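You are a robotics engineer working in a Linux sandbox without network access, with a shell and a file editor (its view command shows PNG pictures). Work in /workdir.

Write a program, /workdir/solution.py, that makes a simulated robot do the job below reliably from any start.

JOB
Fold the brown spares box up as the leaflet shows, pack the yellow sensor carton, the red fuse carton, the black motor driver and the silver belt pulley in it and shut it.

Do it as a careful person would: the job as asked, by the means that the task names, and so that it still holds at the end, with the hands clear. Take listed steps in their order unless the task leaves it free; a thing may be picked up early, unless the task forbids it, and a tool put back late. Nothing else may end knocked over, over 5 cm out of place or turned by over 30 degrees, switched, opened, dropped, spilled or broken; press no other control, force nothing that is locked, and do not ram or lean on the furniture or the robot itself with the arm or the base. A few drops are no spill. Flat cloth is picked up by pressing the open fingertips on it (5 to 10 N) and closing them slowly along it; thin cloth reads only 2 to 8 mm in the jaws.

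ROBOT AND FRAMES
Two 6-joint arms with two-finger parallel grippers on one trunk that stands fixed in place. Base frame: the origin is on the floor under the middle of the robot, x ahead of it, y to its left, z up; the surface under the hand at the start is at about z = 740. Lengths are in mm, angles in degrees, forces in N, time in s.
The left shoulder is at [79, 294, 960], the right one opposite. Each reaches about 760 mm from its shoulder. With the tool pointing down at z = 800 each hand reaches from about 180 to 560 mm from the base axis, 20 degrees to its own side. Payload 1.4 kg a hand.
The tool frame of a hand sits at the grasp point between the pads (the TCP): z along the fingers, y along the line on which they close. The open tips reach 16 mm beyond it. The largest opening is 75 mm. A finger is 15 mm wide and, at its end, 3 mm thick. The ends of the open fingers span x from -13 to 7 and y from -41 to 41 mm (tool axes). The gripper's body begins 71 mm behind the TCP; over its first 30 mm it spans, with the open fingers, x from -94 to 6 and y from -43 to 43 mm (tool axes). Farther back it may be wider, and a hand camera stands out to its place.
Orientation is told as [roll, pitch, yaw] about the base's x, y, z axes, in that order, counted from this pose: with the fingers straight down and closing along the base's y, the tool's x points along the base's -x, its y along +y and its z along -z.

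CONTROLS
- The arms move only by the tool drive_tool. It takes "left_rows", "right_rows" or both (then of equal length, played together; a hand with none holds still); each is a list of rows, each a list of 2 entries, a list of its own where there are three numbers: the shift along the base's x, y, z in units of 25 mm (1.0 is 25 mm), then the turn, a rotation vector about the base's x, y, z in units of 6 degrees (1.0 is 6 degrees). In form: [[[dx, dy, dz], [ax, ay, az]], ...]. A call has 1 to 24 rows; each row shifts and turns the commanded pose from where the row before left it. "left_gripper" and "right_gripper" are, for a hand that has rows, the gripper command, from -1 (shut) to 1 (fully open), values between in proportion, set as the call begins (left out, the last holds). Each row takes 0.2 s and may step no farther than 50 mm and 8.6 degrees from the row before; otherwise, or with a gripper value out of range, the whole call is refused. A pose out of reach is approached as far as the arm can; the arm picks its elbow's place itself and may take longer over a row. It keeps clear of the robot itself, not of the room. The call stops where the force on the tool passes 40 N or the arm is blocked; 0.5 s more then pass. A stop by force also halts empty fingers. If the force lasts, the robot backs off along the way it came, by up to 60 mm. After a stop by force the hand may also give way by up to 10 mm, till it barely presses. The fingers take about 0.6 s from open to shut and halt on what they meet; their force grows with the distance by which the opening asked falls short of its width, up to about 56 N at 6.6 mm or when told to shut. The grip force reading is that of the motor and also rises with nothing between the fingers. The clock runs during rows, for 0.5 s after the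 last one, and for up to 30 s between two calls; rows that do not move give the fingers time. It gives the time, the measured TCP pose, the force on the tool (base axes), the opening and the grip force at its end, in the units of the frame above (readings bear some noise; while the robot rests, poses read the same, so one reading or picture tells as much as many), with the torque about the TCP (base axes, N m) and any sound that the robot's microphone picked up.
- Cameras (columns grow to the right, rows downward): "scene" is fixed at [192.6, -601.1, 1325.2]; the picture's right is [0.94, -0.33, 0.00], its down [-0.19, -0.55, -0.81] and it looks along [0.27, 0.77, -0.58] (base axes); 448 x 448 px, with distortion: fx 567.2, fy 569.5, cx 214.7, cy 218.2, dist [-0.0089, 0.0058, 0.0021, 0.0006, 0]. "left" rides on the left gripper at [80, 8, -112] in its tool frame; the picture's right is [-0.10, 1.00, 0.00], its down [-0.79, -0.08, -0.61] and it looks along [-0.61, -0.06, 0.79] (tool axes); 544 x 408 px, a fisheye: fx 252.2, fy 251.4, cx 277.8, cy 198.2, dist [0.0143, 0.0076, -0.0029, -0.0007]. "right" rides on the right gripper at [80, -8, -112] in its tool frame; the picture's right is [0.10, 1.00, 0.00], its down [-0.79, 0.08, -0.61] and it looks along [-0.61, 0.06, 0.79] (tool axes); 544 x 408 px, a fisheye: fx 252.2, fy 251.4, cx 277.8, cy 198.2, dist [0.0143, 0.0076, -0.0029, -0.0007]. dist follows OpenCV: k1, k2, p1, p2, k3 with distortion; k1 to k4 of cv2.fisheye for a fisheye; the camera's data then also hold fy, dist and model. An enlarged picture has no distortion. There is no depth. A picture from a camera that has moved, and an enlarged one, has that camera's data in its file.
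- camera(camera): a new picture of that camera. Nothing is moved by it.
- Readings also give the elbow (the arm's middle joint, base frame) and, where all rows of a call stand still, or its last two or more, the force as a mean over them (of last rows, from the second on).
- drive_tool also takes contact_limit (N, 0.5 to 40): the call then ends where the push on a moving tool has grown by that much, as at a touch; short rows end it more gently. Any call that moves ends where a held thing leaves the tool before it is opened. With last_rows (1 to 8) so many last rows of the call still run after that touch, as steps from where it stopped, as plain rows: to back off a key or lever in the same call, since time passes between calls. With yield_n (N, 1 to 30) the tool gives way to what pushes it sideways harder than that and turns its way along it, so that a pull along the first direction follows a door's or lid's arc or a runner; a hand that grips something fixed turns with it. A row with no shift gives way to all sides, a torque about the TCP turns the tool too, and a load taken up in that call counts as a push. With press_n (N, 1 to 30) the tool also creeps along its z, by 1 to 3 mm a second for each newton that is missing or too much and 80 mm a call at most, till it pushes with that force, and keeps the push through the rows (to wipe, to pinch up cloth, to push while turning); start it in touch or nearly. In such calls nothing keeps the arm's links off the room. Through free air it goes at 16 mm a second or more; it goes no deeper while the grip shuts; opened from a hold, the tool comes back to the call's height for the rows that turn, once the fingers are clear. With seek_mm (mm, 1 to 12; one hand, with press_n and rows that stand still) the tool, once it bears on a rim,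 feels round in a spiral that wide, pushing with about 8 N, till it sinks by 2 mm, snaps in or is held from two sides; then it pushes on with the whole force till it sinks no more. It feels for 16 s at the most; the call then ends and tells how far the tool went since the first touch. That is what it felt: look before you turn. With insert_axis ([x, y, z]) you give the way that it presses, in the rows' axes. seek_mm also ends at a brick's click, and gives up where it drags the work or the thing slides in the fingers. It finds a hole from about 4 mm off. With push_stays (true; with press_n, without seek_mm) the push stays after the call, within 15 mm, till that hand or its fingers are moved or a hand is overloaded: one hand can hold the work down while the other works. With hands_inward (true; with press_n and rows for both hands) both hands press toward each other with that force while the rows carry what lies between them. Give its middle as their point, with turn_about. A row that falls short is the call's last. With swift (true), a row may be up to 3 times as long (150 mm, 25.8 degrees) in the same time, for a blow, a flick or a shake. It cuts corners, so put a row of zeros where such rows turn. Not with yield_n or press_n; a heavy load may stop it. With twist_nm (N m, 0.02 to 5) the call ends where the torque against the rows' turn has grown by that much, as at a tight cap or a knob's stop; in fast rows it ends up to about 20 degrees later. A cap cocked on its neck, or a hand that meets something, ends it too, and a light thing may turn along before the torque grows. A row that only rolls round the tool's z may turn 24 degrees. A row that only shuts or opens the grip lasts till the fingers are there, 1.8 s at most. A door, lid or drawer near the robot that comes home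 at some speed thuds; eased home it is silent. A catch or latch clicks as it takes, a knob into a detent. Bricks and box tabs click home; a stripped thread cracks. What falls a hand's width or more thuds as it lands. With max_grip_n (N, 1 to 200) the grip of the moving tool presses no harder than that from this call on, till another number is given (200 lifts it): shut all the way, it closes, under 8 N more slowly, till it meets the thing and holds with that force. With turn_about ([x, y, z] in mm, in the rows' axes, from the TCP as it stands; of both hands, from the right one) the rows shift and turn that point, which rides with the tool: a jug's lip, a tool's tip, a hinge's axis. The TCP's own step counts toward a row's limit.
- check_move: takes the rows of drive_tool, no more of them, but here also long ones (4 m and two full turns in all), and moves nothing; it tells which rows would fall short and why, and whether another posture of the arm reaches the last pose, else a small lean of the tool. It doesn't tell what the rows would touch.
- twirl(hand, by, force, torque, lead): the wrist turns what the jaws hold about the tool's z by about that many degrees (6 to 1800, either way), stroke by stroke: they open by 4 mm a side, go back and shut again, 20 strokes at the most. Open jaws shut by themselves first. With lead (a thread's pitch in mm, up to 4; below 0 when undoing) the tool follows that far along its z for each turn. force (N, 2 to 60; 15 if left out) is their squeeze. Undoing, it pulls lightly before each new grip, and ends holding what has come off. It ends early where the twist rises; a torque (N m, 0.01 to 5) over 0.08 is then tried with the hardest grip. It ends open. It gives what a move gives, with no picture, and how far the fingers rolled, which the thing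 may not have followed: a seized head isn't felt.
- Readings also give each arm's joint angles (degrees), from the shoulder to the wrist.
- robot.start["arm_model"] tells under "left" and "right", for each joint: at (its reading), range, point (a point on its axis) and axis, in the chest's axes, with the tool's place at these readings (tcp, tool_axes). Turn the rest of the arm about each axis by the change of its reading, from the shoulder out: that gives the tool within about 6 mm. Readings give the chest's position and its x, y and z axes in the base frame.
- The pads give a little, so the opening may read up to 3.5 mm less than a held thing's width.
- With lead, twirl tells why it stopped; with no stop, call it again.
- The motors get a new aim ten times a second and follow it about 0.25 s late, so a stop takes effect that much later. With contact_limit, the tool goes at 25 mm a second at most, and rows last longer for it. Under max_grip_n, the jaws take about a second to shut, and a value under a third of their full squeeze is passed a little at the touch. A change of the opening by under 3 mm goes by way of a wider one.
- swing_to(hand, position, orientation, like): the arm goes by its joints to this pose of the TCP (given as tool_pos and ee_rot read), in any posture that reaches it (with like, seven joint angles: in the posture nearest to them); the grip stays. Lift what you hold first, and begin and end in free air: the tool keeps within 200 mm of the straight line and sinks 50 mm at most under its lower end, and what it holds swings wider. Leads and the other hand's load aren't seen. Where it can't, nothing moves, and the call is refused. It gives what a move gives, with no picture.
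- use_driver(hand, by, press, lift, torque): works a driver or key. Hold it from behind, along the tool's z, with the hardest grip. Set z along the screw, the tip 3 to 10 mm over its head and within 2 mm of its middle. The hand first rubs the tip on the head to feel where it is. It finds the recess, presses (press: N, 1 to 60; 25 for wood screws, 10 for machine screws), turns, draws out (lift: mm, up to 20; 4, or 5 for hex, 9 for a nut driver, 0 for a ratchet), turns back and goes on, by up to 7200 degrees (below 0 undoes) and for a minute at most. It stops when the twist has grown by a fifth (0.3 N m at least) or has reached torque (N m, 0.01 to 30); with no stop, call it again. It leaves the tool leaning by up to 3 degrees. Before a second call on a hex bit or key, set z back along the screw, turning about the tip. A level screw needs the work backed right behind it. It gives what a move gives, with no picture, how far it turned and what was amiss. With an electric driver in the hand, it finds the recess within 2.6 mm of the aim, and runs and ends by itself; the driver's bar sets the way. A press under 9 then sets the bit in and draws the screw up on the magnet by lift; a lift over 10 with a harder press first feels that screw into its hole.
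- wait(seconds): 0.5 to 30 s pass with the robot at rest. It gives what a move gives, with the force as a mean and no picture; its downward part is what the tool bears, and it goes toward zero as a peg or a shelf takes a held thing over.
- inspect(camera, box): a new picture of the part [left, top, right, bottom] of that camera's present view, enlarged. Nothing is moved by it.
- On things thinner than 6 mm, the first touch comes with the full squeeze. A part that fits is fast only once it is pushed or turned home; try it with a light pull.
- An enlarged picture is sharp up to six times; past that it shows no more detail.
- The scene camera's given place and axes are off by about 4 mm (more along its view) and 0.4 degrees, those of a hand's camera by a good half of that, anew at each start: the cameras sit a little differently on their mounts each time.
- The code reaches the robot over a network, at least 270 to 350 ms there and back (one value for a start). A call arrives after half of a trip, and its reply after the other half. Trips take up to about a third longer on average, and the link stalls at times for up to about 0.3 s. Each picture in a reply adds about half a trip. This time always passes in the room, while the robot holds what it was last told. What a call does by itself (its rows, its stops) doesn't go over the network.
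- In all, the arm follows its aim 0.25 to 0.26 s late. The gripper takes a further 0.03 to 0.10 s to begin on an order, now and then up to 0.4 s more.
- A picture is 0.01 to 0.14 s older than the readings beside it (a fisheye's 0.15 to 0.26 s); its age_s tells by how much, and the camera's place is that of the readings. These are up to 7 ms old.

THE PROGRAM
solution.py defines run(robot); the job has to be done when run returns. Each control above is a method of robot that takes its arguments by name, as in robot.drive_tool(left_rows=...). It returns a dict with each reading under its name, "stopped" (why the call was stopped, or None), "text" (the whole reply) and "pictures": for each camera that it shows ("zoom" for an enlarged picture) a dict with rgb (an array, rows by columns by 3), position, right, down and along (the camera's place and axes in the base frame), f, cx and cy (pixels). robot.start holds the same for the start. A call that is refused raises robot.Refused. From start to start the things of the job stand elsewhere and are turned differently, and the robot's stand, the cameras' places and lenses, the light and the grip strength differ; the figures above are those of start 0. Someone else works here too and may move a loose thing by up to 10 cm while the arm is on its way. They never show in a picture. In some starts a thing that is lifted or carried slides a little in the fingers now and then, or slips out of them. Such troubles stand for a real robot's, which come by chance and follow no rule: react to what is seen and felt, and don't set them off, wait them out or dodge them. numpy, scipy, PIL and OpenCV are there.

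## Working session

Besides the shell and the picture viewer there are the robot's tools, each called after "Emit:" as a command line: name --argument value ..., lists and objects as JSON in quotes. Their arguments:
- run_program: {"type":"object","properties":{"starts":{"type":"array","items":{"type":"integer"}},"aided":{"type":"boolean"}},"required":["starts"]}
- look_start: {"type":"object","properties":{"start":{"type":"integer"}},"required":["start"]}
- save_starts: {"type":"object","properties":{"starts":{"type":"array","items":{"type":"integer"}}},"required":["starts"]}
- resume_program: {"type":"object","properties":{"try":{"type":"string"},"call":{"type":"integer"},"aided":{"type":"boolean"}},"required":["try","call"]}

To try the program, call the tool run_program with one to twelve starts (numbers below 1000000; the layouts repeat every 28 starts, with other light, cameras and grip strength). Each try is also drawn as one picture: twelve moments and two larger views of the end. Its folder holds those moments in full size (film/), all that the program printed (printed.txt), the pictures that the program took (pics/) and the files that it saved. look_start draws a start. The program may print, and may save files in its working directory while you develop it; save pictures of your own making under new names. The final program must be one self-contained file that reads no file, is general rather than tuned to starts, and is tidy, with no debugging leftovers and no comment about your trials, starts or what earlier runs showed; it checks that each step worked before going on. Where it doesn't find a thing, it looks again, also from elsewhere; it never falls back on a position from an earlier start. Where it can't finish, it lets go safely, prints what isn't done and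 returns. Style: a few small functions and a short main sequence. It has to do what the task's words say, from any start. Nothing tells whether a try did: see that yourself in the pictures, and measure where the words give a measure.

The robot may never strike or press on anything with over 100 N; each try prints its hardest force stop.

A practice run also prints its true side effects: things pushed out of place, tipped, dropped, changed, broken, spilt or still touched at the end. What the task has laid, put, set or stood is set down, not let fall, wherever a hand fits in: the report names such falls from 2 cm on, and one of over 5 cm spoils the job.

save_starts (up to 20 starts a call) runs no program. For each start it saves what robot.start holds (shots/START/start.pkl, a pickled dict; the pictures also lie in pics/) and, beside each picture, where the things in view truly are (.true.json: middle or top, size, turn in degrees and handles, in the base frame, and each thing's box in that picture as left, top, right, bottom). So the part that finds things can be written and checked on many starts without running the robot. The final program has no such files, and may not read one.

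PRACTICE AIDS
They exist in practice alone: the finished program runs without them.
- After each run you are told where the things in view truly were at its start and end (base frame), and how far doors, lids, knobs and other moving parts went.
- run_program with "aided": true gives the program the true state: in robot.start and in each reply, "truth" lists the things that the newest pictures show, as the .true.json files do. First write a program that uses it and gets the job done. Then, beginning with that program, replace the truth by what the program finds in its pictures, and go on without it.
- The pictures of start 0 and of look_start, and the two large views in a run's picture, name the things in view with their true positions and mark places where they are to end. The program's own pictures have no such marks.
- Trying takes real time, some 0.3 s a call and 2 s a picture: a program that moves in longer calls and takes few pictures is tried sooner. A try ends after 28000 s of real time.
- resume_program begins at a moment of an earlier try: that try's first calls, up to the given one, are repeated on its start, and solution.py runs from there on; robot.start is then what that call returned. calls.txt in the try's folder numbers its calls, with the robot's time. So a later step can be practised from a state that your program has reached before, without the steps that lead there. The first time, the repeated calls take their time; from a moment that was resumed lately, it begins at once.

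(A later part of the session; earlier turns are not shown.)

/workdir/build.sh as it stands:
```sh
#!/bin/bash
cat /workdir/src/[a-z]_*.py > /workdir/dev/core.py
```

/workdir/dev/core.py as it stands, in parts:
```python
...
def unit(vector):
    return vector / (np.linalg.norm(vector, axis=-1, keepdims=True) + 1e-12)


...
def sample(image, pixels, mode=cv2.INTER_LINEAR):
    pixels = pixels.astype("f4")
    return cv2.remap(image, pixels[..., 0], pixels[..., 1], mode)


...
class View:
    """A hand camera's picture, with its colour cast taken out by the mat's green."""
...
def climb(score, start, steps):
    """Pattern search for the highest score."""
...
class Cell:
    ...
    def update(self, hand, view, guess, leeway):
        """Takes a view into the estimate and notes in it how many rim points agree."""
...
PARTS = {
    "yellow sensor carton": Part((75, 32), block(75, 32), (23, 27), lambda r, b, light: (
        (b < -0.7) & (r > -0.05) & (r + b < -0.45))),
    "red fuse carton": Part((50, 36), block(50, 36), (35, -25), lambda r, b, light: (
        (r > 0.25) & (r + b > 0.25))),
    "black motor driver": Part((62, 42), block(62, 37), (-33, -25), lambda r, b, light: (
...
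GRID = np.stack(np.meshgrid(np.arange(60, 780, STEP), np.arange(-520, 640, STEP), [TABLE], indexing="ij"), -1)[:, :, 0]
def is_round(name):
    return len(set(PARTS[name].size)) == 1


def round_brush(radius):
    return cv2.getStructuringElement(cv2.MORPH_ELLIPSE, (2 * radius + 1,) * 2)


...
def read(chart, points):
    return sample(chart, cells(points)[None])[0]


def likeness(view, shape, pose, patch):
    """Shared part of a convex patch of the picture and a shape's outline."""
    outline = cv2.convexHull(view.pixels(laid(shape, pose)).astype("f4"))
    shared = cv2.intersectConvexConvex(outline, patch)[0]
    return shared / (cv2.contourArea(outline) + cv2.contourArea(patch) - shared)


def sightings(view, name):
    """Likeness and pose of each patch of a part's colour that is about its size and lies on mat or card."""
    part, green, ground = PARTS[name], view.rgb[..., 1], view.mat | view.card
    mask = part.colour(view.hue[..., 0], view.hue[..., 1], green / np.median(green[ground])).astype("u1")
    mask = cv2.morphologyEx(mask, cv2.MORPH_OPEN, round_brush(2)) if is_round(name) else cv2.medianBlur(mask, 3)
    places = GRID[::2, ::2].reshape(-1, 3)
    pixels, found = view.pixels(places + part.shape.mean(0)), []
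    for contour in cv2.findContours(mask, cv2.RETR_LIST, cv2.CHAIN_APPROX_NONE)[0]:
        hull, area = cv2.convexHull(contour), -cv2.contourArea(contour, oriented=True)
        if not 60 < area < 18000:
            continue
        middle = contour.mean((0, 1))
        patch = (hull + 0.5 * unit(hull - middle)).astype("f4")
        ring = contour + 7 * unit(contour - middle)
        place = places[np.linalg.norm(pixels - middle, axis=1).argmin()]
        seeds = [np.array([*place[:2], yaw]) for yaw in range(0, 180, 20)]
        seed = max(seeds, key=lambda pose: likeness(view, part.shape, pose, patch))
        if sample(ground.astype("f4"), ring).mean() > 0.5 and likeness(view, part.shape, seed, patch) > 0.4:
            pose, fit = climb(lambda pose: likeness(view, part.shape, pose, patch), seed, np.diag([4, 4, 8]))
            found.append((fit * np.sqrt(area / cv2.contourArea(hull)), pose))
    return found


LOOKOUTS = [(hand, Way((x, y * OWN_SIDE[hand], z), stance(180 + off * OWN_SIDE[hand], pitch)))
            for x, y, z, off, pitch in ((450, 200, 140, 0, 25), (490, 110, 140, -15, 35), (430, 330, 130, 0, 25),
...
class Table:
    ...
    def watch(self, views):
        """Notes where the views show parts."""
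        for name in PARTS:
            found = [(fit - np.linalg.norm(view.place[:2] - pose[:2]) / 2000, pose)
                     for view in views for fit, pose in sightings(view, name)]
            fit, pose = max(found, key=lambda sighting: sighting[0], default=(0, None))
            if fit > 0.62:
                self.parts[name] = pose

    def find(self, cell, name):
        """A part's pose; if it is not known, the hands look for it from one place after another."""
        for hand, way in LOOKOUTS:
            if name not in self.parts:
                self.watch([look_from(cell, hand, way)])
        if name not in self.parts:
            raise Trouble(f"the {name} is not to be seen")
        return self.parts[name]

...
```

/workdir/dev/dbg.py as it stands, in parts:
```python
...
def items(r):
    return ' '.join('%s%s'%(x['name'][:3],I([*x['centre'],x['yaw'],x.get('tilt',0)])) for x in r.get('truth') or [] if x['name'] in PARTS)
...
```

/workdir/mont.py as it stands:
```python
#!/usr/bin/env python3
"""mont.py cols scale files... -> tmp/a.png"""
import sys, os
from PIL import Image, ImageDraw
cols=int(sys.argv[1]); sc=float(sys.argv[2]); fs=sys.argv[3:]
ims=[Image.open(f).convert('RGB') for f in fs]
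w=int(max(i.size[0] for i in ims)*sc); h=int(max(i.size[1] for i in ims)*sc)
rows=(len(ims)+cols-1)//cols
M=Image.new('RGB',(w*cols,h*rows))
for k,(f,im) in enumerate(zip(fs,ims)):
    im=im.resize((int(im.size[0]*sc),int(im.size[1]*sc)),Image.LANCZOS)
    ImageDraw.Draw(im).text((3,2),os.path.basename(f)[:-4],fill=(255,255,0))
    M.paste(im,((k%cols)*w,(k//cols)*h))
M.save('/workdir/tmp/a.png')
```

View /workdir/runs/098_start95/film.png

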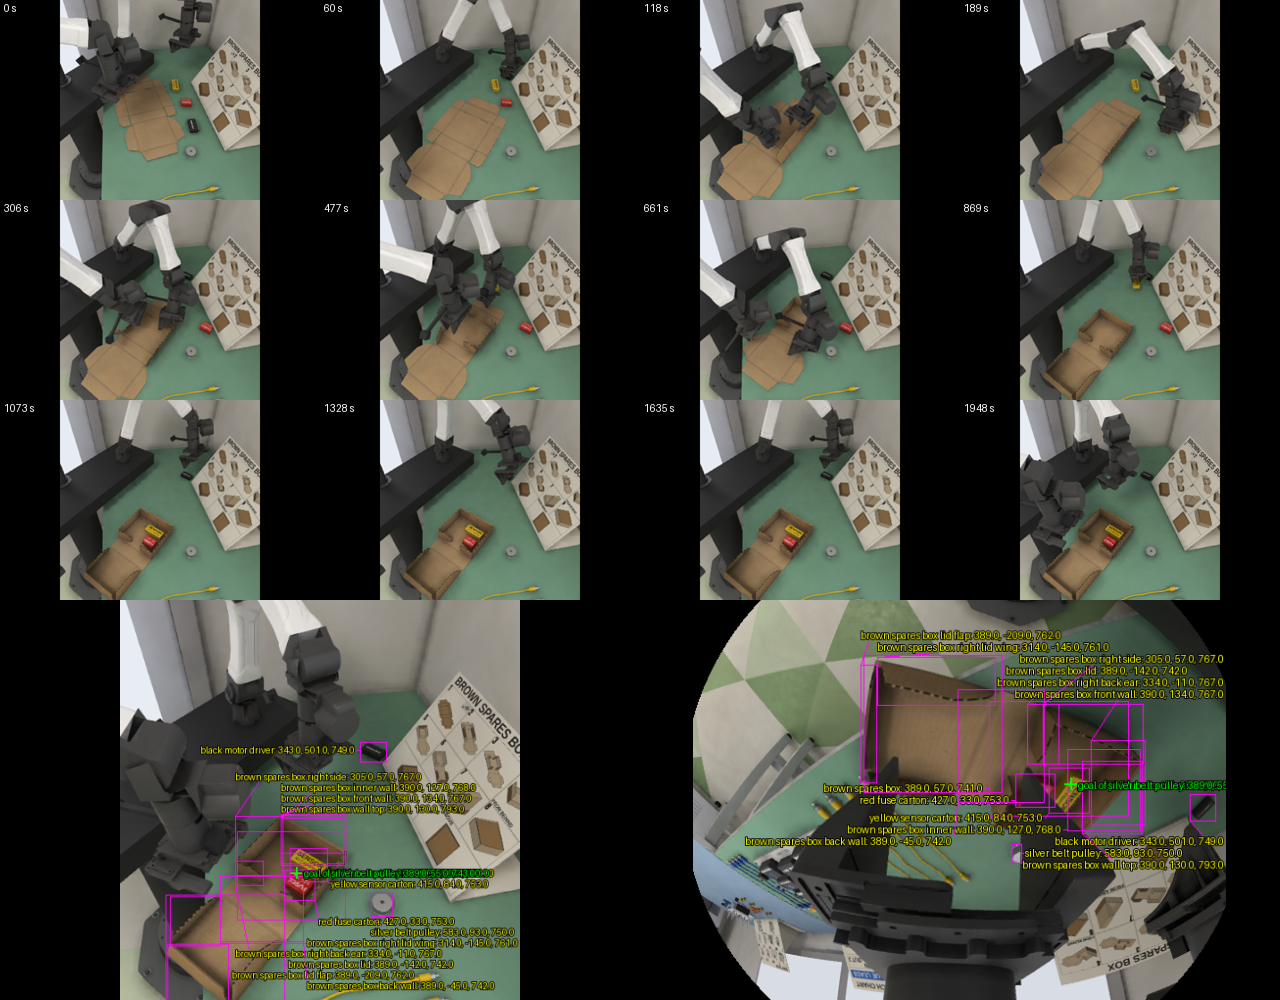

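```bash
cd /workdir && ./lq 098_start95 0 1 | cut -c1-5000; echo; ./lq 098_start95 8 9 | cut -c1-5000; sed -n 517,560p runs/098_start95/log.txt | cut -c1-130 | tr '\n' '|'
```

```text
/workdir/runs/098_start95
STEP 0 far side wall up|l(0,155,115) r(0,-155,115)| L5 l 239 (264,209,53)| L6 r 245 (262,210,54)| W bla(540,217,129) sil(591,104,3)|l(245,357,3)e(-7,-1,-3) b0.3 r(436,83,3)|l(485,165,-1)e(9,15,5) b1.1 r(375,-150,-1) (374,91,742,4,0)|l(485,165,74) r(375,-150,74)|l(0,155,115) r(0,-155,115)| L7 l 175 (385,90,5)| L8 r 177 (384,91,5)| W bla(539,213,132) sil(592,94,-3)|l(539,213,88) r(310,-320,130)| L9 l 126 (384,91,5)| W sil(590,98,-12) bla(538,216,131)|l(538,216,44) g70| L10 l 80 (384,91,5)| W|l(537,215,8) g70 b1.2|l(537,215,8) g42 b1.2 (376,89,742,6,0) bla(529,210,749,127,0)|l(537,215,32)e(-4,-1,-7) g42 (374,89,742,6,0) bla(526,211,763,127,1)|l(348,504,56) g42 bla(345,503,795,177,1)|l(348,504,7) g42 b1.0 bla(342,501,750,177,0)|l(348,504,7) g42||l(348,504,88) g52|| L11 l 146 (383,90,6)| W yel(340,390,127)|l(0,155,115) r(0,-155,115)| L12 l 158 (383,87,6)| L13 r 187 (384,88,7)| W red(447,312,32)|l(365,247,3) b0.7 r(469,-189,3)|l(375,225,-1)e(-4,7,2) b1.1 r(425,-220,-1)e(8,6,2) b1.1 (367,73,742,1,0)|l(375,225,74) r(425,-220,74)|l(0,155,115) r(0,-155,115)| L14 l 149 (377,71,1)| L15 r 175 (377,72,2)| W|l(152,0,75) r(-44,-26,75)| L16 r 196 (374,72,1)|r(-44,-26,3)| L17 l 123 (375,68,1)||l(152,0,0)|l(140,0,-2)|l(134,0,-3) b1.0 r(-44,-26,3)|l(124,0,31)e(-78,4,-27) b0.1 (372,73,741,0,0) FS=11|l(152,0,75)e(-1,0,-8) r(-44,-26,3)e(7,1,2)| L18 l 98 (381,65,1) FS=9||l(152,20,0) g40 FS=8|l(80,20,37)e(-1,2,6) g40 r(-44,-26,3)e(0,6,3) FS=96|l(71,20,34)e(-10,1,1) g40 b0.7 r(-44,-26,3)e(0,6,3) FS=124|l(57,20,24) g40 b1.1 r(-44,-26,3) FS=134|l(53,20,19)e(8,-2,4) g40 b1.2 r(-44,-26,3)|l(53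,20,19)e(10,-2,5) g40 b1.1 r(-44,-26,3)|l(53,20,19)e(10,-2,4) g40 b1.1 r(-44,-26,3)|l(53,20,19)e(9,-3,4) g40 b1.0 r(-44,-26,3) FS=137 FFE=-4 FBE=-4|l(53,20,19)e(10,-2,3) g41 b1.0 r(-44,-26,3) FFE=-8 FBE=-8|l(53,20,19)e(7,-1,1) g41 b1.0 r(-44,-26,3) FS=142 FFE=-14 FBE=-14|l(68,20,33)e(13,-1,4) g40 FS=97 FFE=-3 FBE=-3|l(152,20,75) g40 r(-44,-26,3) FS=82| L19 l 177 (381,67,1) FS=84 FFE=-3 FBE=-2||l(81,20,37)e(-4,1,-6) g40 b0.7 r(-44,-26,3) FS=106|l(67,20,32) g40 b1.0 r(-44,-26,3) FS=117|l(60,20,28) g40 b1.0 r(-44,-26,3) FS=128|l(56,20,23)e(7,1,0) g40 b1.1 r(-44,-26,3) FS=135|l(53,20,19)e(10,1,2) g40 b1.1 r(-44,-26,3)|l(53,20,18)e(12,0,3) g40 b1.1 r(-44,-26,3)|l(53,20,19)e(12,-1,2) g40 b1.0 r(-44,-26,3) FS=137 FFE=-6 FBE=-6|l(54,20,20)e(12,0,2) g40 b1.0 r(-44,-26,3) FFE=-8 FBE=-8|l(54,20,20)e(11,-1,1) g41 b1.0 r(-44,-26,3) FS=139|l(68,20,33)e(13,-3,8) g40 FS=97 FFE=-3 FBE=-3|l(152,20,75) g40 r(-44,-26,3) FS=82| L20 l 179 (381,66,1)|r(0,-155,115)| zoom|KEEP k0 call 79|STEP 1 near side wall up|l(0,155,115) r(0,-155,115)| L21 l 126 (383,73,1)| L22 r 178 (382,71,1)| W|l(447,312,88) r(310,-320,130)| L23 l 60 (381,73,0)| W yel(340,384,128) sil(588,96,-4) bla(350,494,-4) red(447,312,31)|l(447,312,44) g64| L24 l 55 (379,72,0)| W sil(585,96,-11)|l(445,312,8) g64|l(445,312,8) g35 b0.6|l(445,312,32) g35 red(439,316,772,-150,0)|l(588,232,88)e(4,-1,7) g35 red(590,235,835,180,1)|l(588,232,7) g35 b1.1 red(583,236,750,179,1)|l(588,232,11) g35 b1.0||l(588,232,88)e(3,-2,-6) g46|| L25 l 0 (379,72,0)| W sil(590,88,21) red(592,230,-1)|l(0,155,115) r(0,-155,115)| L26 l 124 (381,70,1)| L27 r 180 (381,71,1)| W sil(588,92,-9)|l(379,231,3) b0.7 r(435,-214,3)|l(395,239,-2)e(-7,1,1) b1.1 r(445,-206,-1) (386,78,742,0,0)|l(395,239,73) r(445,-206,74)|l(0,155,115) r(0,-155,115)| L28 l 138 (396,77,1)| L29 r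 180 (396,77,1)| W sil(590,95,-8) red(591,235,-2)|r(-152,0,75) l(33,26,75)| L30 l 144 (393,75,0)|l(33,26,3)| L31 r 112 (393,76,1)||r(-152,0,0)|r(-140,0,-1) b1.0|r(-134,0,-2) l(33,26,3)|r(-124,0,31) NS=38|r(-152,0,75) l(33,26,3) NS=15| L32 r 113 (394,80,1) NS=14||r(-152,-20,0) g40|r(-81,-20,37) g40 l(33,26,3) NS=99|r(-70,-20,34)e(9,3,1) g40 b0.6 l(33,26,3) NS=124|r(-57,-20,24) g40 b1.1 l(33,26,3) NS=134|r(-53,-20,18)e(-4,6,8) g40 b1.6 l(33,26,3) NBE=-2 NFE=-2|r(-52,-20,17)e(-4,7,7) g40 b1.3 l(33,26,3) NS=139 NBE=-7 NFE=-7|r(-52,-20,16)e(-3,7,8) g40 b1.2 l(33,26,3) NS=142 NBE=-14 NFE=-14|r(-51,-20,14)e(-3,7,8) g40 b1.1 l(33,26,3) NS=144 NBE=-20 NFE=-20|r(-51,-20,13)e(-11,9,5) g40 b1.1 l(33,26,3)|r(-51,-20,14)e(-11,10,4) g40 b1.0 l(33,26,3) NBE=-23 NFE=-23|r(-68,-20,33)e(-7,2,-4) g40 NS=107 NBE=-8 NFE=-8|r(-152,-20,75) g40 l(33,26,3) NS=84| L33 r 139 (397,76,1) NS=84 NFE=-7 NBE=-4||r(-81,-20,37) g40 l(33,26,3) NS=105|r(-68,-20,33)e(16,3,8) g40 b0.2 l(33,26,3) NS=128|r(-55,-20,22)e(10,3,12) g40 b1.7 l(33,26,3) NS=139 NBE=-12 NFE=-12|r(-52,-20,16)e(9,4,16) g40 b2.3 l(33,26,3) NS=143 NBE=-19 NFE=-19|r(-51,-20,14)e(8,-2,-4) g40 b0.5 l(33,26,3) NS=96 NBE=-7 NFE=-7|r(-49,-20,-5)e(4,-6,6) g40 b1.4 l(33,26,3) NS=84|r(-51,-20,-12)e(5,-5,13) g40 b1.5 l(33,26,3)|r(-51,-20,-12)e(6,-5,14) g40 b1.3 l(33,26,3)|r(-68,-20,33) g40|r(-152,-20,75) g40 l(33,26,3) NS=67| L34 r 92 (394,73,1) NS=70 NFE=-40 NBE=-40||r(-81,-20,37)e(11,3,3) g40 b0.5 l(33,26,3) NS=110|r(-63,-20,30)e(10,4,4) g40 b0.4 l(33,26,3) NS=130|r(-54,-20,20)e(-4,6,4) g40 b1.9 l(33,26,3) NS=137|r(-52,-20,17)e(-8,7,5) g40 b1.6 l(33,26,3)|r(-5

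/workdir/runs/098_start95
STEP 8 yellow sensor carton packed|l(0,155,115) r(0,-155,115)| L79 l 137 (414,158,0) F=102| L80 r 224 (414,159,1)| W|l(413,194,3) r(416,-56,3)|l(386,70,0) r(386,-180,1) b1.0 (389,57,741,0,0)|l(386,70,75) r(386,-180,76)|l(0,155,115) r(0,-155,115)| L81 l 128 (396,54,1)| L82 r 232 (395,54,0)| W|l(338,384,88) r(310,-320,130)| L83 l 81 (397,52,0)| W yel(337,386,128)|l(337,386,44) g60| L84 l 43 (395,52,0)| W|l(338,388,8) g60 b1.0|l(338,388,8) g31|l(338,388,32) g31 yel(333,390,773,-52,0)|l(418,79,88) g31 yel(415,83,814,-1,1)| L85 l 149 (395,54,0)|l(419,81,7)e(-1,0,20) g31 b2.3 yel(412,85,753,-1,0)|l(419,81,88) g31 yel(414,84,811,-1,0)|l(424,86,88) g31 yel(415,91,811,-1,1)| L86 l 150 (396,55,0)|l(424,87,7)e(0,-1,20) g31 b2.3 yel(418,90,753,-1,0)|l(424,87,88) g31 yel(419,90,812,-1,0)|l(429,92,88) g31 yel(421,97,813,-1,1)| L87 l 133 (396,56,0)|l(429,93,7)e(1,1,19) g31 b2.2 yel(424,96,753,-1,0)|l(429,93,88) g31 yel(425,95,813,-1,0)|PRINT Trouble: the yellow sensor carton does not go into the box|l(427,92,94) g31 yel(423,96,813,-1,1)|r(307,-321,145)|l(427,92,124) g31 yel(424,96,841,-1,1)|l(338,388,88) g31 yel(333,391,814,-52,1)|l(338,388,7)e(0,-1,16) g31 b3.2 yel(333,391,750,-52,0)|l(338,388,23) g31 b1.3||l(338,388,88) g41||l(336,391,125) g55|r(307,-321,175)|l(310,320,130) g55|r(310,-320,130)|| L88 l 240 (397,54,1)| L89 r 286 (398,54,0) F=104|l(0,155,115) r(0,-155,115)| L90 l 130 (397,54,0)| L91 r 220 (396,55,0)| W sil(586,96,-8)|l(450,200,140) r(310,-320,130)| L92 l 95 (395,54,0)| W sil(586,90,16) red(590,230,-2)|r(450,-200,140) l(310,320,130)| L93 r 145 (394,57,1)| W sil(584,92,-9) red(588,239,5)|l(490,110,140) r(310,-320,130)| L94 l 75 (394,56,0)| W red(586,232,0)|r(490,-110,140) l(310,320,130)| L95 r 167 (392,56,1)| W red(586,236,2)|l(430,330,130) r(310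,-320,130)| L96 l 96 (395,55,0)| W sil(585,94,20) red(588,233,-4)|r(430,-330,130) l(310,320,130)| L97 r 156 (395,56,0)| W|l(340,120,170) r(310,-320,130)| L98 l 301 (397,55,0)| W sil(587,90,-17) yel(339,384,128)|l(339,384,88) r(310,-320,130)| L99 l 85 (397,53,0)| W yel(339,388,128)|l(339,388,44) g60| L100 l 40 (396,53,0)| W|l(337,389,8) g60 b0.7|l(337,389,8) g31 b0.3|l(337,389,32) g31 yel(334,390,774,-53,0)|l(419,80,88) g31 yel(414,83,832,0,1)| L101 l 152 (397,54,0)|l(420,81,7) g31 b1.3 yel(415,84,753,0,0)|l(420,81,12) g31 b1.1||l(420,81,88) g41|| L102 l 149 (397,55,0)| W yel(424,80,0)| zoom|KEEP k8 call 455|STEP 9 red fuse carton packed|l(0,155,115) r(0,-155,115)| L103 l 111 (398,54,0)| L104 r 218 (397,55,0)| W sil(588,96,5) yel(422,85,-1)|l(588,235,88) r(310,-320,130)| L105 l 0 (397,55,0)| W sil(588,93,-8) red(588,234,0)|l(588,234,44) g64| L106 l 0 (397,55,0)| W|l(587,234,8) g64 b1.1|l(587,234,8) g35 b1.2|l(587,234,32)e(-1,1,-7) g35 red(582,237,765,179,0)|l(432,30,88) g35 red(429,33,828,179,2)| L107 l 129 (395,54,0)|l(430,29,7) g35 b1.2 red(427,34,754,-180,2)|l(430,29,12) g35 b1.1|red(427,33,753,-180,0)|l(430,29,88) g45|| L108 l 142 (395,54,0)| W sil(586,88,-5) red(436,30,0)| zoom|KEEP k9 call 474|
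STEP 10 black motor driver packed|t1033 l(0,155,115)e(0,0,0) r(0,-155,115)e(1,0,0) | L109 l 110 (398,55,1)| L110 r 222 (397,56,1)|  W sil(588,96,-1) yel(421,90,10) red(434,36,4)|t1042 l(348,492,88)e(0,1,1) r(310,-320,130)e(4,-1,2) | L111 l 148 (398,54,0)|  W|t1046 l(450,200,140)e(0,-2,1) r(310,-320,130)e(3,-1,2) | L112 l 90 (396,55,0)|  W sil(586,91,5) yel(423,78,-1) red(436,27,0)|t1049 r(450,-200,140)e(0,-1,-1) l(310,320,130)e(4,0,1) | L113 r 146 (395,56,1)|  W yel(422,90,7) red(435,36,3)|t1053 l(490,110,140)e(-2,1,0) r(310,-320,130)e(4,1,2) | L114 l 80 (395,56,0)|  W red(435,28,0)|t1057 r(490,-110,140)e(-2,-3,2) l(310,320,130)e(4,0,2) | L115 r 145 (393,56,1)|  W yel(420,88,6) red(434,36,4)|t1061 l(430,330,130)e(-1,0,-1) r(310,-320,130)e(4,0,2) | L116 l 85 (396,55,0)|  W sil(588,92,4)|t1064 r(430,-330,130)e(-1,0,-2) l(310,320,130)e(4,0,2) | L117 r 155 (396,56,0)|  W|t1068 l(340,120,170)e(0,-1,1) r(310,-320,130)e(5,-1,1) | L118 l 296 (397,55,0)|  W yel(424,80,0) red(436,29,0) bla(348,493,-6)|t1073 l(348,493,88)e(1,1,0) r(310,-320,130)e(3,0,1) | L119 l 131 (398,54,0)|  W|t1077 l(450,200,140)e(0,0,1) r(310,-320,130)e(3,0,1) | L120 l 97 (396,55,0)|  W|t1080 r(450,-200,140)e(0,-1,0) l(310,320,130)e(4,-1,1) | L121 r 147 (396,56,1)|  W yel(424,90,8) red(436,37,5)|t1084 l(490,110,140)e(0,2,1) r(310,-320,130)e(5,1,2) | L122 l 78 (395,56,0)|  W red(436,28,-1)|t1088 r(490,-110,140)e(-1,-1,-1) l(310,320,130)e(7,0,1) | L123 r 145 (394,56,1)|  W yel(420,89,6) red(434,36,3)|
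```

```bash
cd /workdir && ls runs/098_start95/pics | sed -n '1,3p;108,112p'; ./mont.py 2 0.8 runs/098_start95/pics/fit111.jpg runs/098_start95/pics/fit116.jpg runs/098_start95/pics/fit011.jpg runs/098_start95/pics/fit092.jpg
```

```text
000_left.json
000_left.png
000_right.json
194_right.png
198_left.json
198_left.png
207_left.json
207_left.png
```

View /workdir/tmp/a.png

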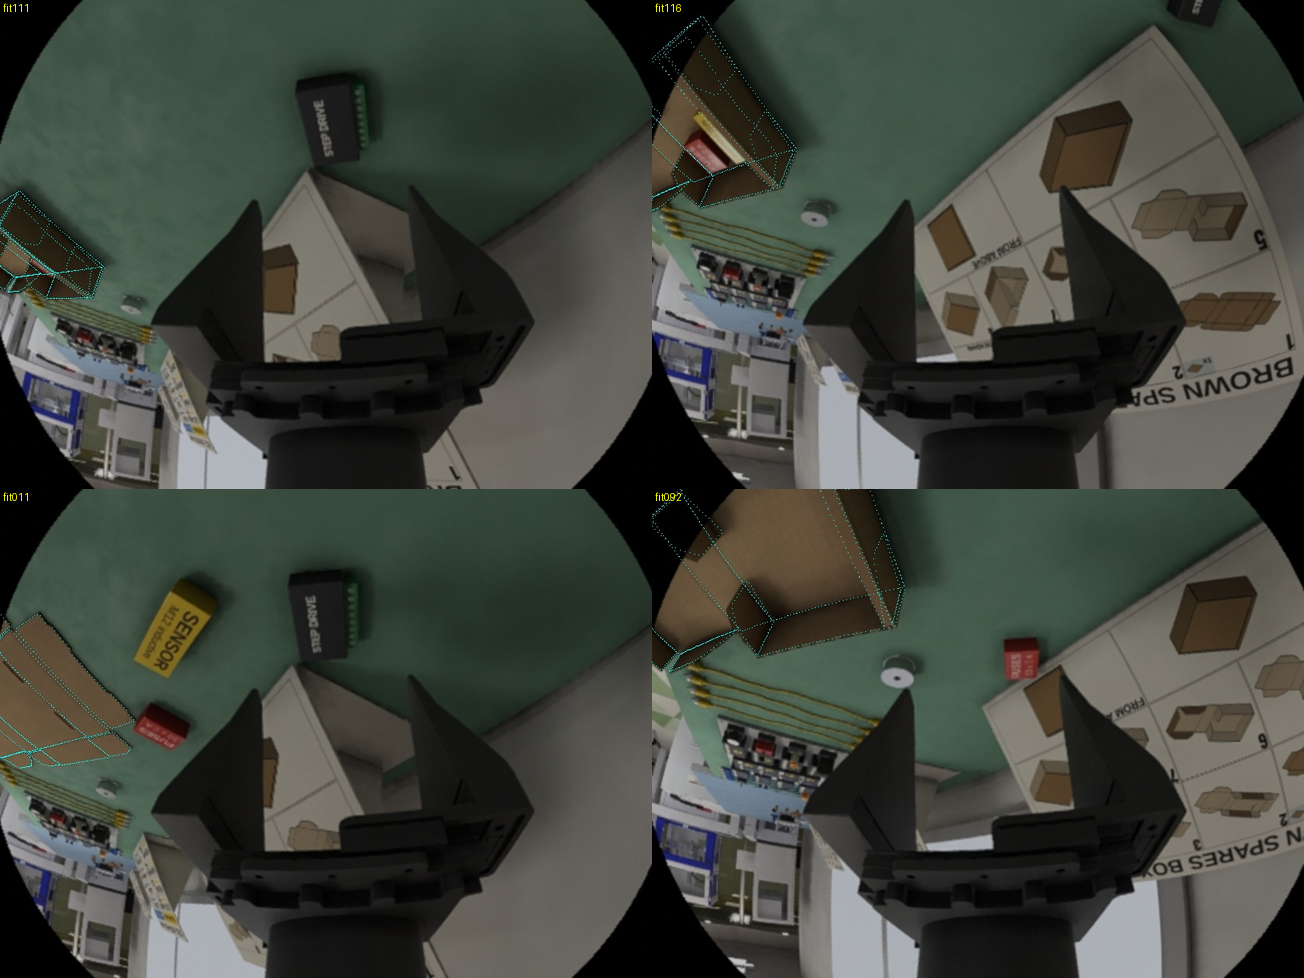

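```bash
cd /workdir && grep -n camera runs/098_start95/calls.txt | sed -n '111p'; ls tmp/*.py | head -50; ls runs/098_start95/pics/*.png | wc -l; ls runs/098_start95/pics/*.png | sed -n '112,118p'; head -c 700 runs/098_start95/pics/198_left.json; ls dev
```

```text
480:480 1042.1 s camera
tmp/c.py
tmp/col.py
tmp/core_before.py
tmp/e_fold_v1.py
tmp/err.py
tmp/err2.py
tmp/err3.py
tmp/fing.py
tmp/fing2.py
tmp/fitcoll.py
tmp/fr.py
tmp/fr2.py
tmp/full.py
tmp/grid.py
tmp/it2.py
tmp/items.py
tmp/lag.py
tmp/lay.py
tmp/lid1.py
tmp/ortho.py
tmp/piv.py
tmp/poses.py
tmp/reg.py
tmp/s1.py
tmp/s2.py
tmp/s3.py
tmp/s4.py
tmp/s5.py
tmp/s6.py
tmp/s7.py
tmp/t1.py
tmp/t10.py
tmp/t11.py
tmp/t12.py
tmp/t13.py
tmp/t14.py
tmp/t15.py
tmp/t16.py
tmp/t17.py
tmp/t18.py
tmp/t2.py
tmp/t3.py
tmp/t4.py
tmp/t5.py
tmp/t6.py
tmp/t7.py
tmp/t8.py
tmp/t9.py
tmp/tidy1.py
tmp/top.py
352
runs/098_start95/pics/474_right.png
runs/098_start95/pics/476_left.png
runs/098_start95/pics/477_right.png
runs/098_start95/pics/479_left.png
runs/098_start95/pics/481_right.png
runs/098_start95/pics/483_left.png
runs/098_start95/pics/485_right.png
{"position": [401.1, 280.9, 965.7], "right": [0.993, -0.1175, 0.0011], "down": [-0.0783, -0.655, 0.7516], "along": [-0.0876, -0.7464, -0.6597], "f": 252.2, "cx": 277.8, "cy": 198.2, "fy": 251.4, "dist": [0.0143, 0.0076, -0.0029, -0.0007], "model": "fisheye", "age_s": 0.241}__pycache__
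base.py
coll.py
core.py
dbg.py
full_solution.py
kin.py
off.py
rig.py
spheres.pkl
vis.py
```

```bash
cd /workdir && ls runs/098_start95/pics | grep -c true; cat tmp/it2.py | head -50; cat > tmp/m1.py <<'E'
import sys,json; sys.path.insert(0,'dev')
from core import *
def load(f,cast=None):
    j=json.load(open(f[:-4]+'.json')); j['rgb']=cv2.imread(f)[...,::-1].copy(); v=View(j,cast); v.place=np.array(j['position']); v.axes=np.array([j['right'],j['down'],j['along']]).T; return v
if __name__=='__main__':
    c=load('runs/098_start95/pics/000_left.png').cast; ims=[]
    for f in sys.argv[1:]:
        v=load(f,c); g=v.rgb[...,1]; name='black motor driver'; light=g/np.median(g[v.mat|v.card])
        m=cv2.medianBlur(PARTS[name].colour(v.hue[...,0],v.hue[...,1],light).astype('u1'),3)
        ims.append(np.hstack([v.lens['rgb'][...,::-1],np.dstack([m*255]*3),np.dstack([np.clip(light*200,0,255).astype('u1')]*3)])); print(sightings(v,name))
    cv2.imwrite('tmp/a.png',np.vstack(ims))
E
python tmp/m1.py runs/098_start95/pics/479_left.png
```

```text
0
import json,glob,cv2,numpy as np
rows=[]
for n in range(14):
    row=[]
    for name in ('yellow sensor carton','red fuse carton','black motor driver','silver belt pulley'):
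        best=None
        for f in glob.glob(f'shots/{n}/pics/*.true.json'):
            if 'scene' in f: continue
            d=json.load(open(f)); d=d if isinstance(d,list) else d.get('things',d)
            for x in d:
                if x['name']==name and 'box' in x:
                    b=[v for k,v in x.items() if 'box' in k or 'pic' in k][0]; a=(b[2]-b[0])*(b[3]-b[1])
                    if best is None or a>best[0]: best=a,f,b
        if best:
            im=cv2.copyMakeBorder(cv2.imread(best[1].replace('.true.json','.png')),60,60,60,60,0); b=best[2]; cx,cy=int(b[0]+b[2])//2+60,int(b[1]+b[3])//2+60
            row.append(cv2.resize(im[cy-36:cy+36,cx-36:cx+36],(108,108),interpolation=cv2.INTER_CUBIC))
        else: row.append(np.zeros((108,108,3),'u1'))
    rows.append(np.vstack(row))
cv2.imwrite('tmp/a.png',np.hstack(rows))
[]
```

View /workdir/tmp/a.png

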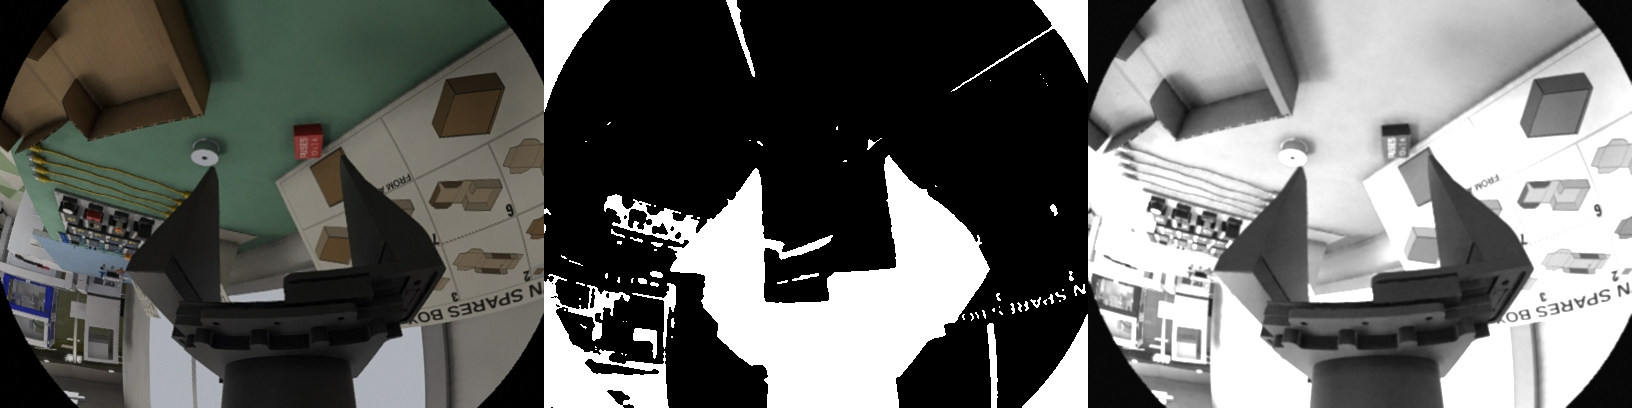

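```bash
cd /workdir && python - <<'E'
import json,glob
for f in sorted(glob.glob('runs/098_start95/pics/*_left.json')):
    j=json.load(open(f))
    if j['position'][1]>450: print(f[-13:],j['position'],end='; ')
E
python tmp/m1.py $(python - <<'E'
import json,glob
print(*[f[:-5]+'.png' for f in sorted(glob.glob('runs/098_start95/pics/*_left.json')) if json.load(open(f))['position'][1]>450][:2])
E
)
```

```text
038_left.json [233.7, 517.2, 920.8]; 006_left.json [235.4, 513.0, 923.7]; 023_left.json [235.3, 518.0, 923.8]; 437_left.json [276.0, 481.6, 918.4]; 439_left.json [274.0, 485.2, 876.0]; 494_left.json [277.5, 482.8, 921.0]; 496_left.json [277.2, 488.1, 878.2]; 534_left.json [236.2, 520.8, 924.6]; 551_left.json [236.9, 521.4, 922.8]; 567_left.json [236.3, 516.8, 922.2]; 584_left.json [237.8, 521.0, 923.9]; 600_left.json [236.1, 520.5, 922.5]; 617_left.json [237.3, 517.0, 923.5]; 633_left.json [238.7, 520.0, 924.5]; 665_left.json [236.8, 520.3, 922.4]; 681_left.json [236.5, 519.8, 924.0]; 698_left.json [237.5, 519.2, 923.3]; 714_left.json [237.3, 517.0, 922.7]; 731_left.json [237.9, 517.9, 923.2]; 747_left.json [234.8, 515.2, 922.4]; 763_left.json [238.0, 517.4, 923.2]; 795_left.json [234.7, 519.2, 925.4]; 811_left.json [237.8, 517.1, 924.2]; 828_left.json [236.3, 520.8, 923.7]; 844_left.json [236.3, 519.5, 924.6]; 861_left.json [236.7, 517.7, 924.2]; 877_left.json [237.0, 521.0, 923.1]; 893_left.json [237.8, 515.7, 924.2]; 925_left.json [237.8, 516.0, 924.0]; 941_left.json [236.8, 519.8, 924.5]; 957_left.json [237.6, 518.7, 925.3]; 974_left.json [234.6, 517.3, 921.7]; 990_left.json [237.1, 520.7, 923.6]; []
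[]
```

View /workdir/tmp/a.png

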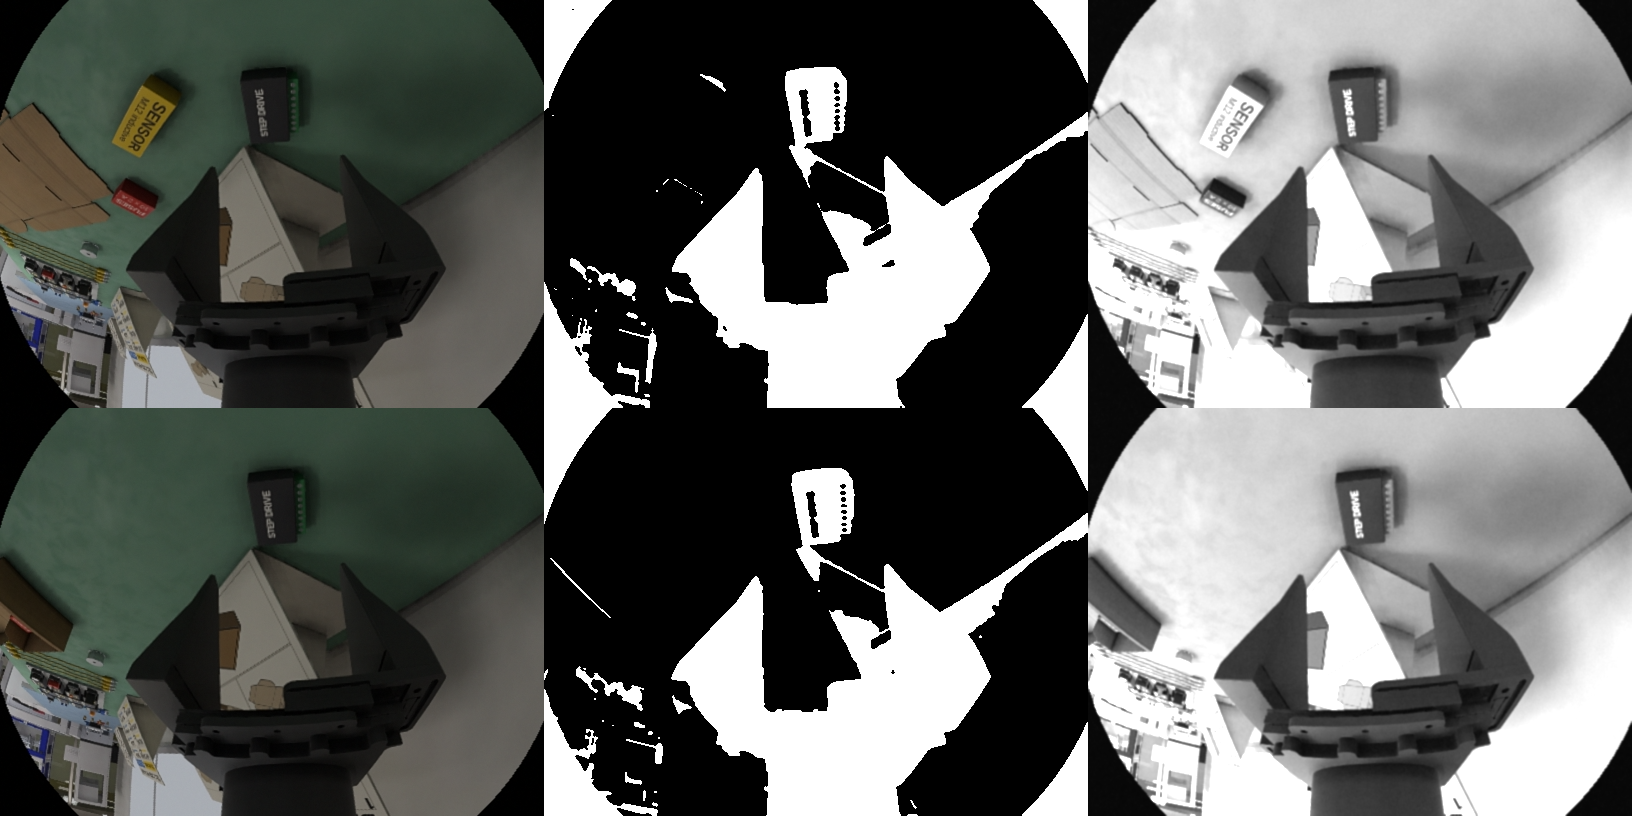

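```bash
cd /workdir && cp dev/core.py tmp/core_before.py && python - <<'E'
p='src/f_parts.py'; s=open(p).read()
a=s.index('def sightings'); b=s.index('LOOKOUTS = ')
s=s[:a]+'''def outlines(mask):
    """Each outline in a mask with its area, which is below zero for a hole."""
    contours = cv2.findContours(mask, cv2.RETR_LIST, cv2.CHAIN_APPROX_NONE)[0]
    return [(contour, -cv2.contourArea(contour, oriented=True)) for contour in contours]


def patches(view, name, bridge):
    """Outlines of the patches of a part's colour that lie on mat or card, with bridges of some half width cut."""
    green, ground = view.rgb[..., 1], view.mat | view.card
    mask = PARTS[name].colour(view.hue[..., 0], view.hue[..., 1], green / np.median(green[ground])).astype("u1")
    mask = cv2.morphologyEx(mask, cv2.MORPH_OPEN, round_brush(2)) if is_round(name) else cv2.medianBlur(mask, 3)
    if bridge:
        cv2.fillPoly(mask, [contour for contour, area in outlines(mask) if -900 < area < 0], 1)
        mask = cv2.morphologyEx(mask, cv2.MORPH_OPEN, round_brush(bridge))
    return [(contour, area) for contour, area in outlines(mask) if 60 < area < 18000
            and sample(ground.astype("f4"), contour + 7 * unit(contour - contour.mean(0))).mean() > 0.5]


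def sightings(view, name, bridge=0):
    """Likeness and pose of each patch of a part's colour that is about its size."""
    shape, places = PARTS[name].shape, GRID[::2, ::2].reshape(-1, 3)
    pixels, found = view.pixels(places + shape.mean(0)), []
    for contour, area in patches(view, name, bridge):
        hull, middle = cv2.convexHull(contour), contour.mean((0, 1))
        patch = (hull + 0.5 * unit(hull - middle)).astype("f4")
        place = places[np.linalg.norm(pixels - middle, axis=1).argmin()]
        seeds = [np.array([*place[:2], yaw]) for yaw in range(0, 180, 20)]
        seed = max(seeds, key=lambda pose: likeness(view, shape, pose, patch))
        if likeness(view, shape, seed, patch) > 0.4:
            pose, fit = climb(lambda pose: likeness(view, shape, pose, patch), seed, np.diag([4, 4, 8]))
            found.append((fit * np.sqrt(area / cv2.contourArea(hull)), pose))
    return found


def locate(views, name):
    """The pose at which some views best show a part, or None."""
    for bridge, least in (0, 0.62), (3, 0.68), (6, 0.68):
        found = [(fit - np.linalg.norm(view.place[:2] - pose[:2]) / 2000, pose)
                 for view in views for fit, pose in sightings(view, name, bridge)]
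        fit, pose = max(found, key=lambda sighting: sighting[0], default=(0, None))
        if fit > least:
            return pose
    return None


'''+s[b:]
a=s.index('        for name in PARTS:\n            found = '); b=s.index('    def find(self')
s=s[:a]+'''        poses = {name: locate(views, name) for name in PARTS}
        self.parts.update({name: pose for name, pose in poses.items() if pose is not None})

'''+s[b:]
open(p,'w').write(s)
E
./build.sh; cat > tmp/m2.py <<'E'
import sys,glob,re,time; sys.path.insert(0,'tmp')
from m1 import *
for run in sys.argv[1:]:
    d=glob.glob('runs/'+run)[0]; log=open(d+'/log.txt').read()
    T={n:np.array([[float(x) for x in m] for m in re.findall(n[:3]+r'\((-?\d+),(-?\d+),(-?\d+),-?\d+,-?\d+\)',log)]).reshape(-1,3) for n in PARTS}
    cast={}; stat=np.zeros((3,2),int); t=time.time(); fs=sorted(glob.glob(d+'/pics/*_left.png')+glob.glob(d+'/pics/*_right.png'))[:135]
    for f in fs:
        h=f[-9:]; v=load(f,cast.get(h)); cast[h]=v.cast
        for n in PARTS:
            for k,(bridge,least) in enumerate(((0,.62),(3,.6),(6,.6))):
                r=[(a-np.linalg.norm(v.place[:2]-p[:2])/2000,p) for a,p in sightings(v,n,bridge)]
                a,p=max(r,key=lambda x:x[0],default=(0,None))
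                if a>least:
                    good=len(T[n]) and np.linalg.norm(T[n][:,:2]-p[:2],axis=1).min()<45; stat[k,int(not good)]+=1
                    if not good: print('  ?',f[-13:],n[:3],bridge,round(a,2),p.round())
                    elif k: print('  +%s%d:%.2f'%(n[:3],bridge,a),end='')
                    break
    print('\n',run,stat.tolist(),'%.2f s a picture'%((time.time()-t)/len(fs)))
E
(python tmp/m2.py 098_start95 097_start64 096_start62 > tmp/o1.txt & python tmp/m2.py 098_start89 096_start35 093_start31 > tmp/o2.txt; wait); cat tmp/o1.txt tmp/o2.txt
```

```text
  ? 000_right.png red 3 0.61 [420. 256.  36.]
  ? 000_right.png sil 0 0.72 [552.  48.  -1.]
  ? 008_right.png sil 0 0.67 [550.  52.  11.]
  ? 012_right.png sil 0 0.66 [561.  44.   1.]
  ? 020_right.png sil 0 0.67 [557.  37. -11.]
  +bla3:0.63  ? 042_right.png sil 0 0.67 [560.  43.  -8.]
  ? 049_right.png sil 0 0.65 [560.  37. -14.]
  +bla3:0.61  ? 010_right.png sil 0 0.67 [552.  56.   0.]
  ? 015_right.png sil 0 0.67 [552.  54.  -7.]
  +bla3:0.61  ? 103_right.png sil 0 0.65 [562.  40.  -9.]
  ? 123_right.png sil 0 0.65 [559.  40.   6.]
  ? 130_right.png sil 0 0.68 [563.  42. -10.]
  ? 194_right.png sil 0 0.68 [564.  40.   5.]
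  ? 231_right.png sil 0 0.68 [564.  42.   9.]
  ? 234_right.png sil 0 0.72 [567.  48.   6.]
  ? 243_right.png sil 0 0.73 [566.  51.   6.]
  ? 256_right.png sil 0 0.72 [568.  46. -14.]
  ? 265_right.png red 3 0.6 [567. 173. 156.]
  ? 265_right.png sil 0 0.73 [568.  49.  -4.]
  ? 274_right.png sil 0 0.68 [563.  43.   6.]
  ? 310_right.png sil 0 0.68 [566.  41.   7.]
  ? 316_right.png sil 0 0.73 [570.  50. -14.]
  ? 361_right.png sil 0 0.74 [569.  48.   0.]
  ? 392_right.png sil 0 0.72 [569.  48. -12.]
  ? 398_right.png sil 0 0.74 [568.  50.  -1.]
  ? 410_right.png sil 3 0.61 [554.  50.  -5.]
  ? 424_right.png sil 3 0.62 [551.  50.  -6.]
  ? 481_right.png sil 0 0.7 [553.  56.   9.]
  ? 485_right.png sil 0 0.67 [552.  54.   9.]
  +yel6:0.63  +bla3:0.62  ? 538_right.png sil 0 0.68 [552.  56.   9.]
  ? 542_right.png sil 0 0.69 [552.  55.   6.]
  +red3:0.60  +bla3:0.60  ? 555_right.png sil 0 0.67 [553.  56.  -9.]

 098_start95 [[156, 28], [6, 4], [1, 0]] 0.36 s a picture
  +sil3:0.60  +sil3:0.75  +sil3:0.61  +sil3:0.62  +sil3:0.62  +sil3:0.62  +sil3:0.61  +sil3:0.61  +red3:0.61  +sil6:0.61  +sil3:0.62  +sil3:0.62  +yel3:0.63
 097_start64 [[143, 0], [12, 0], [1, 0]] 0.32 s a picture
  +sil3:0.61  +red3:0.61  +yel3:0.60  +bla3:0.73  +sil3:0.64  +red3:0.60  +sil3:0.60  +bla3:0.83
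 096_start62 [[116, 0], [8, 0], [0, 0]] 0.31 s a picture
  +red3:0.60  +red3:0.61  +yel3:0.61  +red3:0.61  +sil3:0.62  +bla3:0.69  +yel3:0.61
 098_start89 [[140, 0], [7, 0], [0, 0]] 0.38 s a picture
  ? /000_left.png yel 0 0.72 [564. 177.  90.]
  ? /000_left.png red 3 0.6 [ 554. -325.   25.]
  +red3:0.61  ? /081_left.png yel 0 0.65 [615. 277.  -1.]
  ? /088_left.png yel 3 0.61 [617. 278.  -2.]
  ? /095_left.png yel 0 0.65 [616. 278.   0.]
  ? /103_left.png yel 0 0.66 [616. 278.   2.]
  ? /110_left.png yel 0 0.66 [616. 278.   2.]
  ? /142_left.png yel 0 0.62 [618. 278.  -2.]
  ? /148_left.png yel 0 0.66 [618. 280.   0.]
  ? /155_left.png yel 0 0.65 [617. 280.  -1.]
  +sil3:0.61  ? /197_left.png yel 0 0.66 [612. 280.  -2.]
  +yel3:0.62  ? /290_left.png yel 0 0.62 [614. 280.  -2.]
  ? /346_left.png yel 3 0.61 [619. 306.   3.]
  +bla3:0.61  ? /372_left.png yel 0 0.65 [615. 280.   0.]
  +red3:0.61  +yel6:0.81  ? /533_left.png red 0 0.66 [436. -24. 158.]
  ? /552_left.png red 0 0.65 [438. -24. 156.]
  +bla3:0.70  +bla6:0.69
 096_start35 [[86, 13], [6, 3], [2, 0]] 0.32 s a picture
  +sil3:0.61  +sil6:0.62
 093_start31 [[124, 0], [1, 0], [1, 0]] 0.35 s a picture
```

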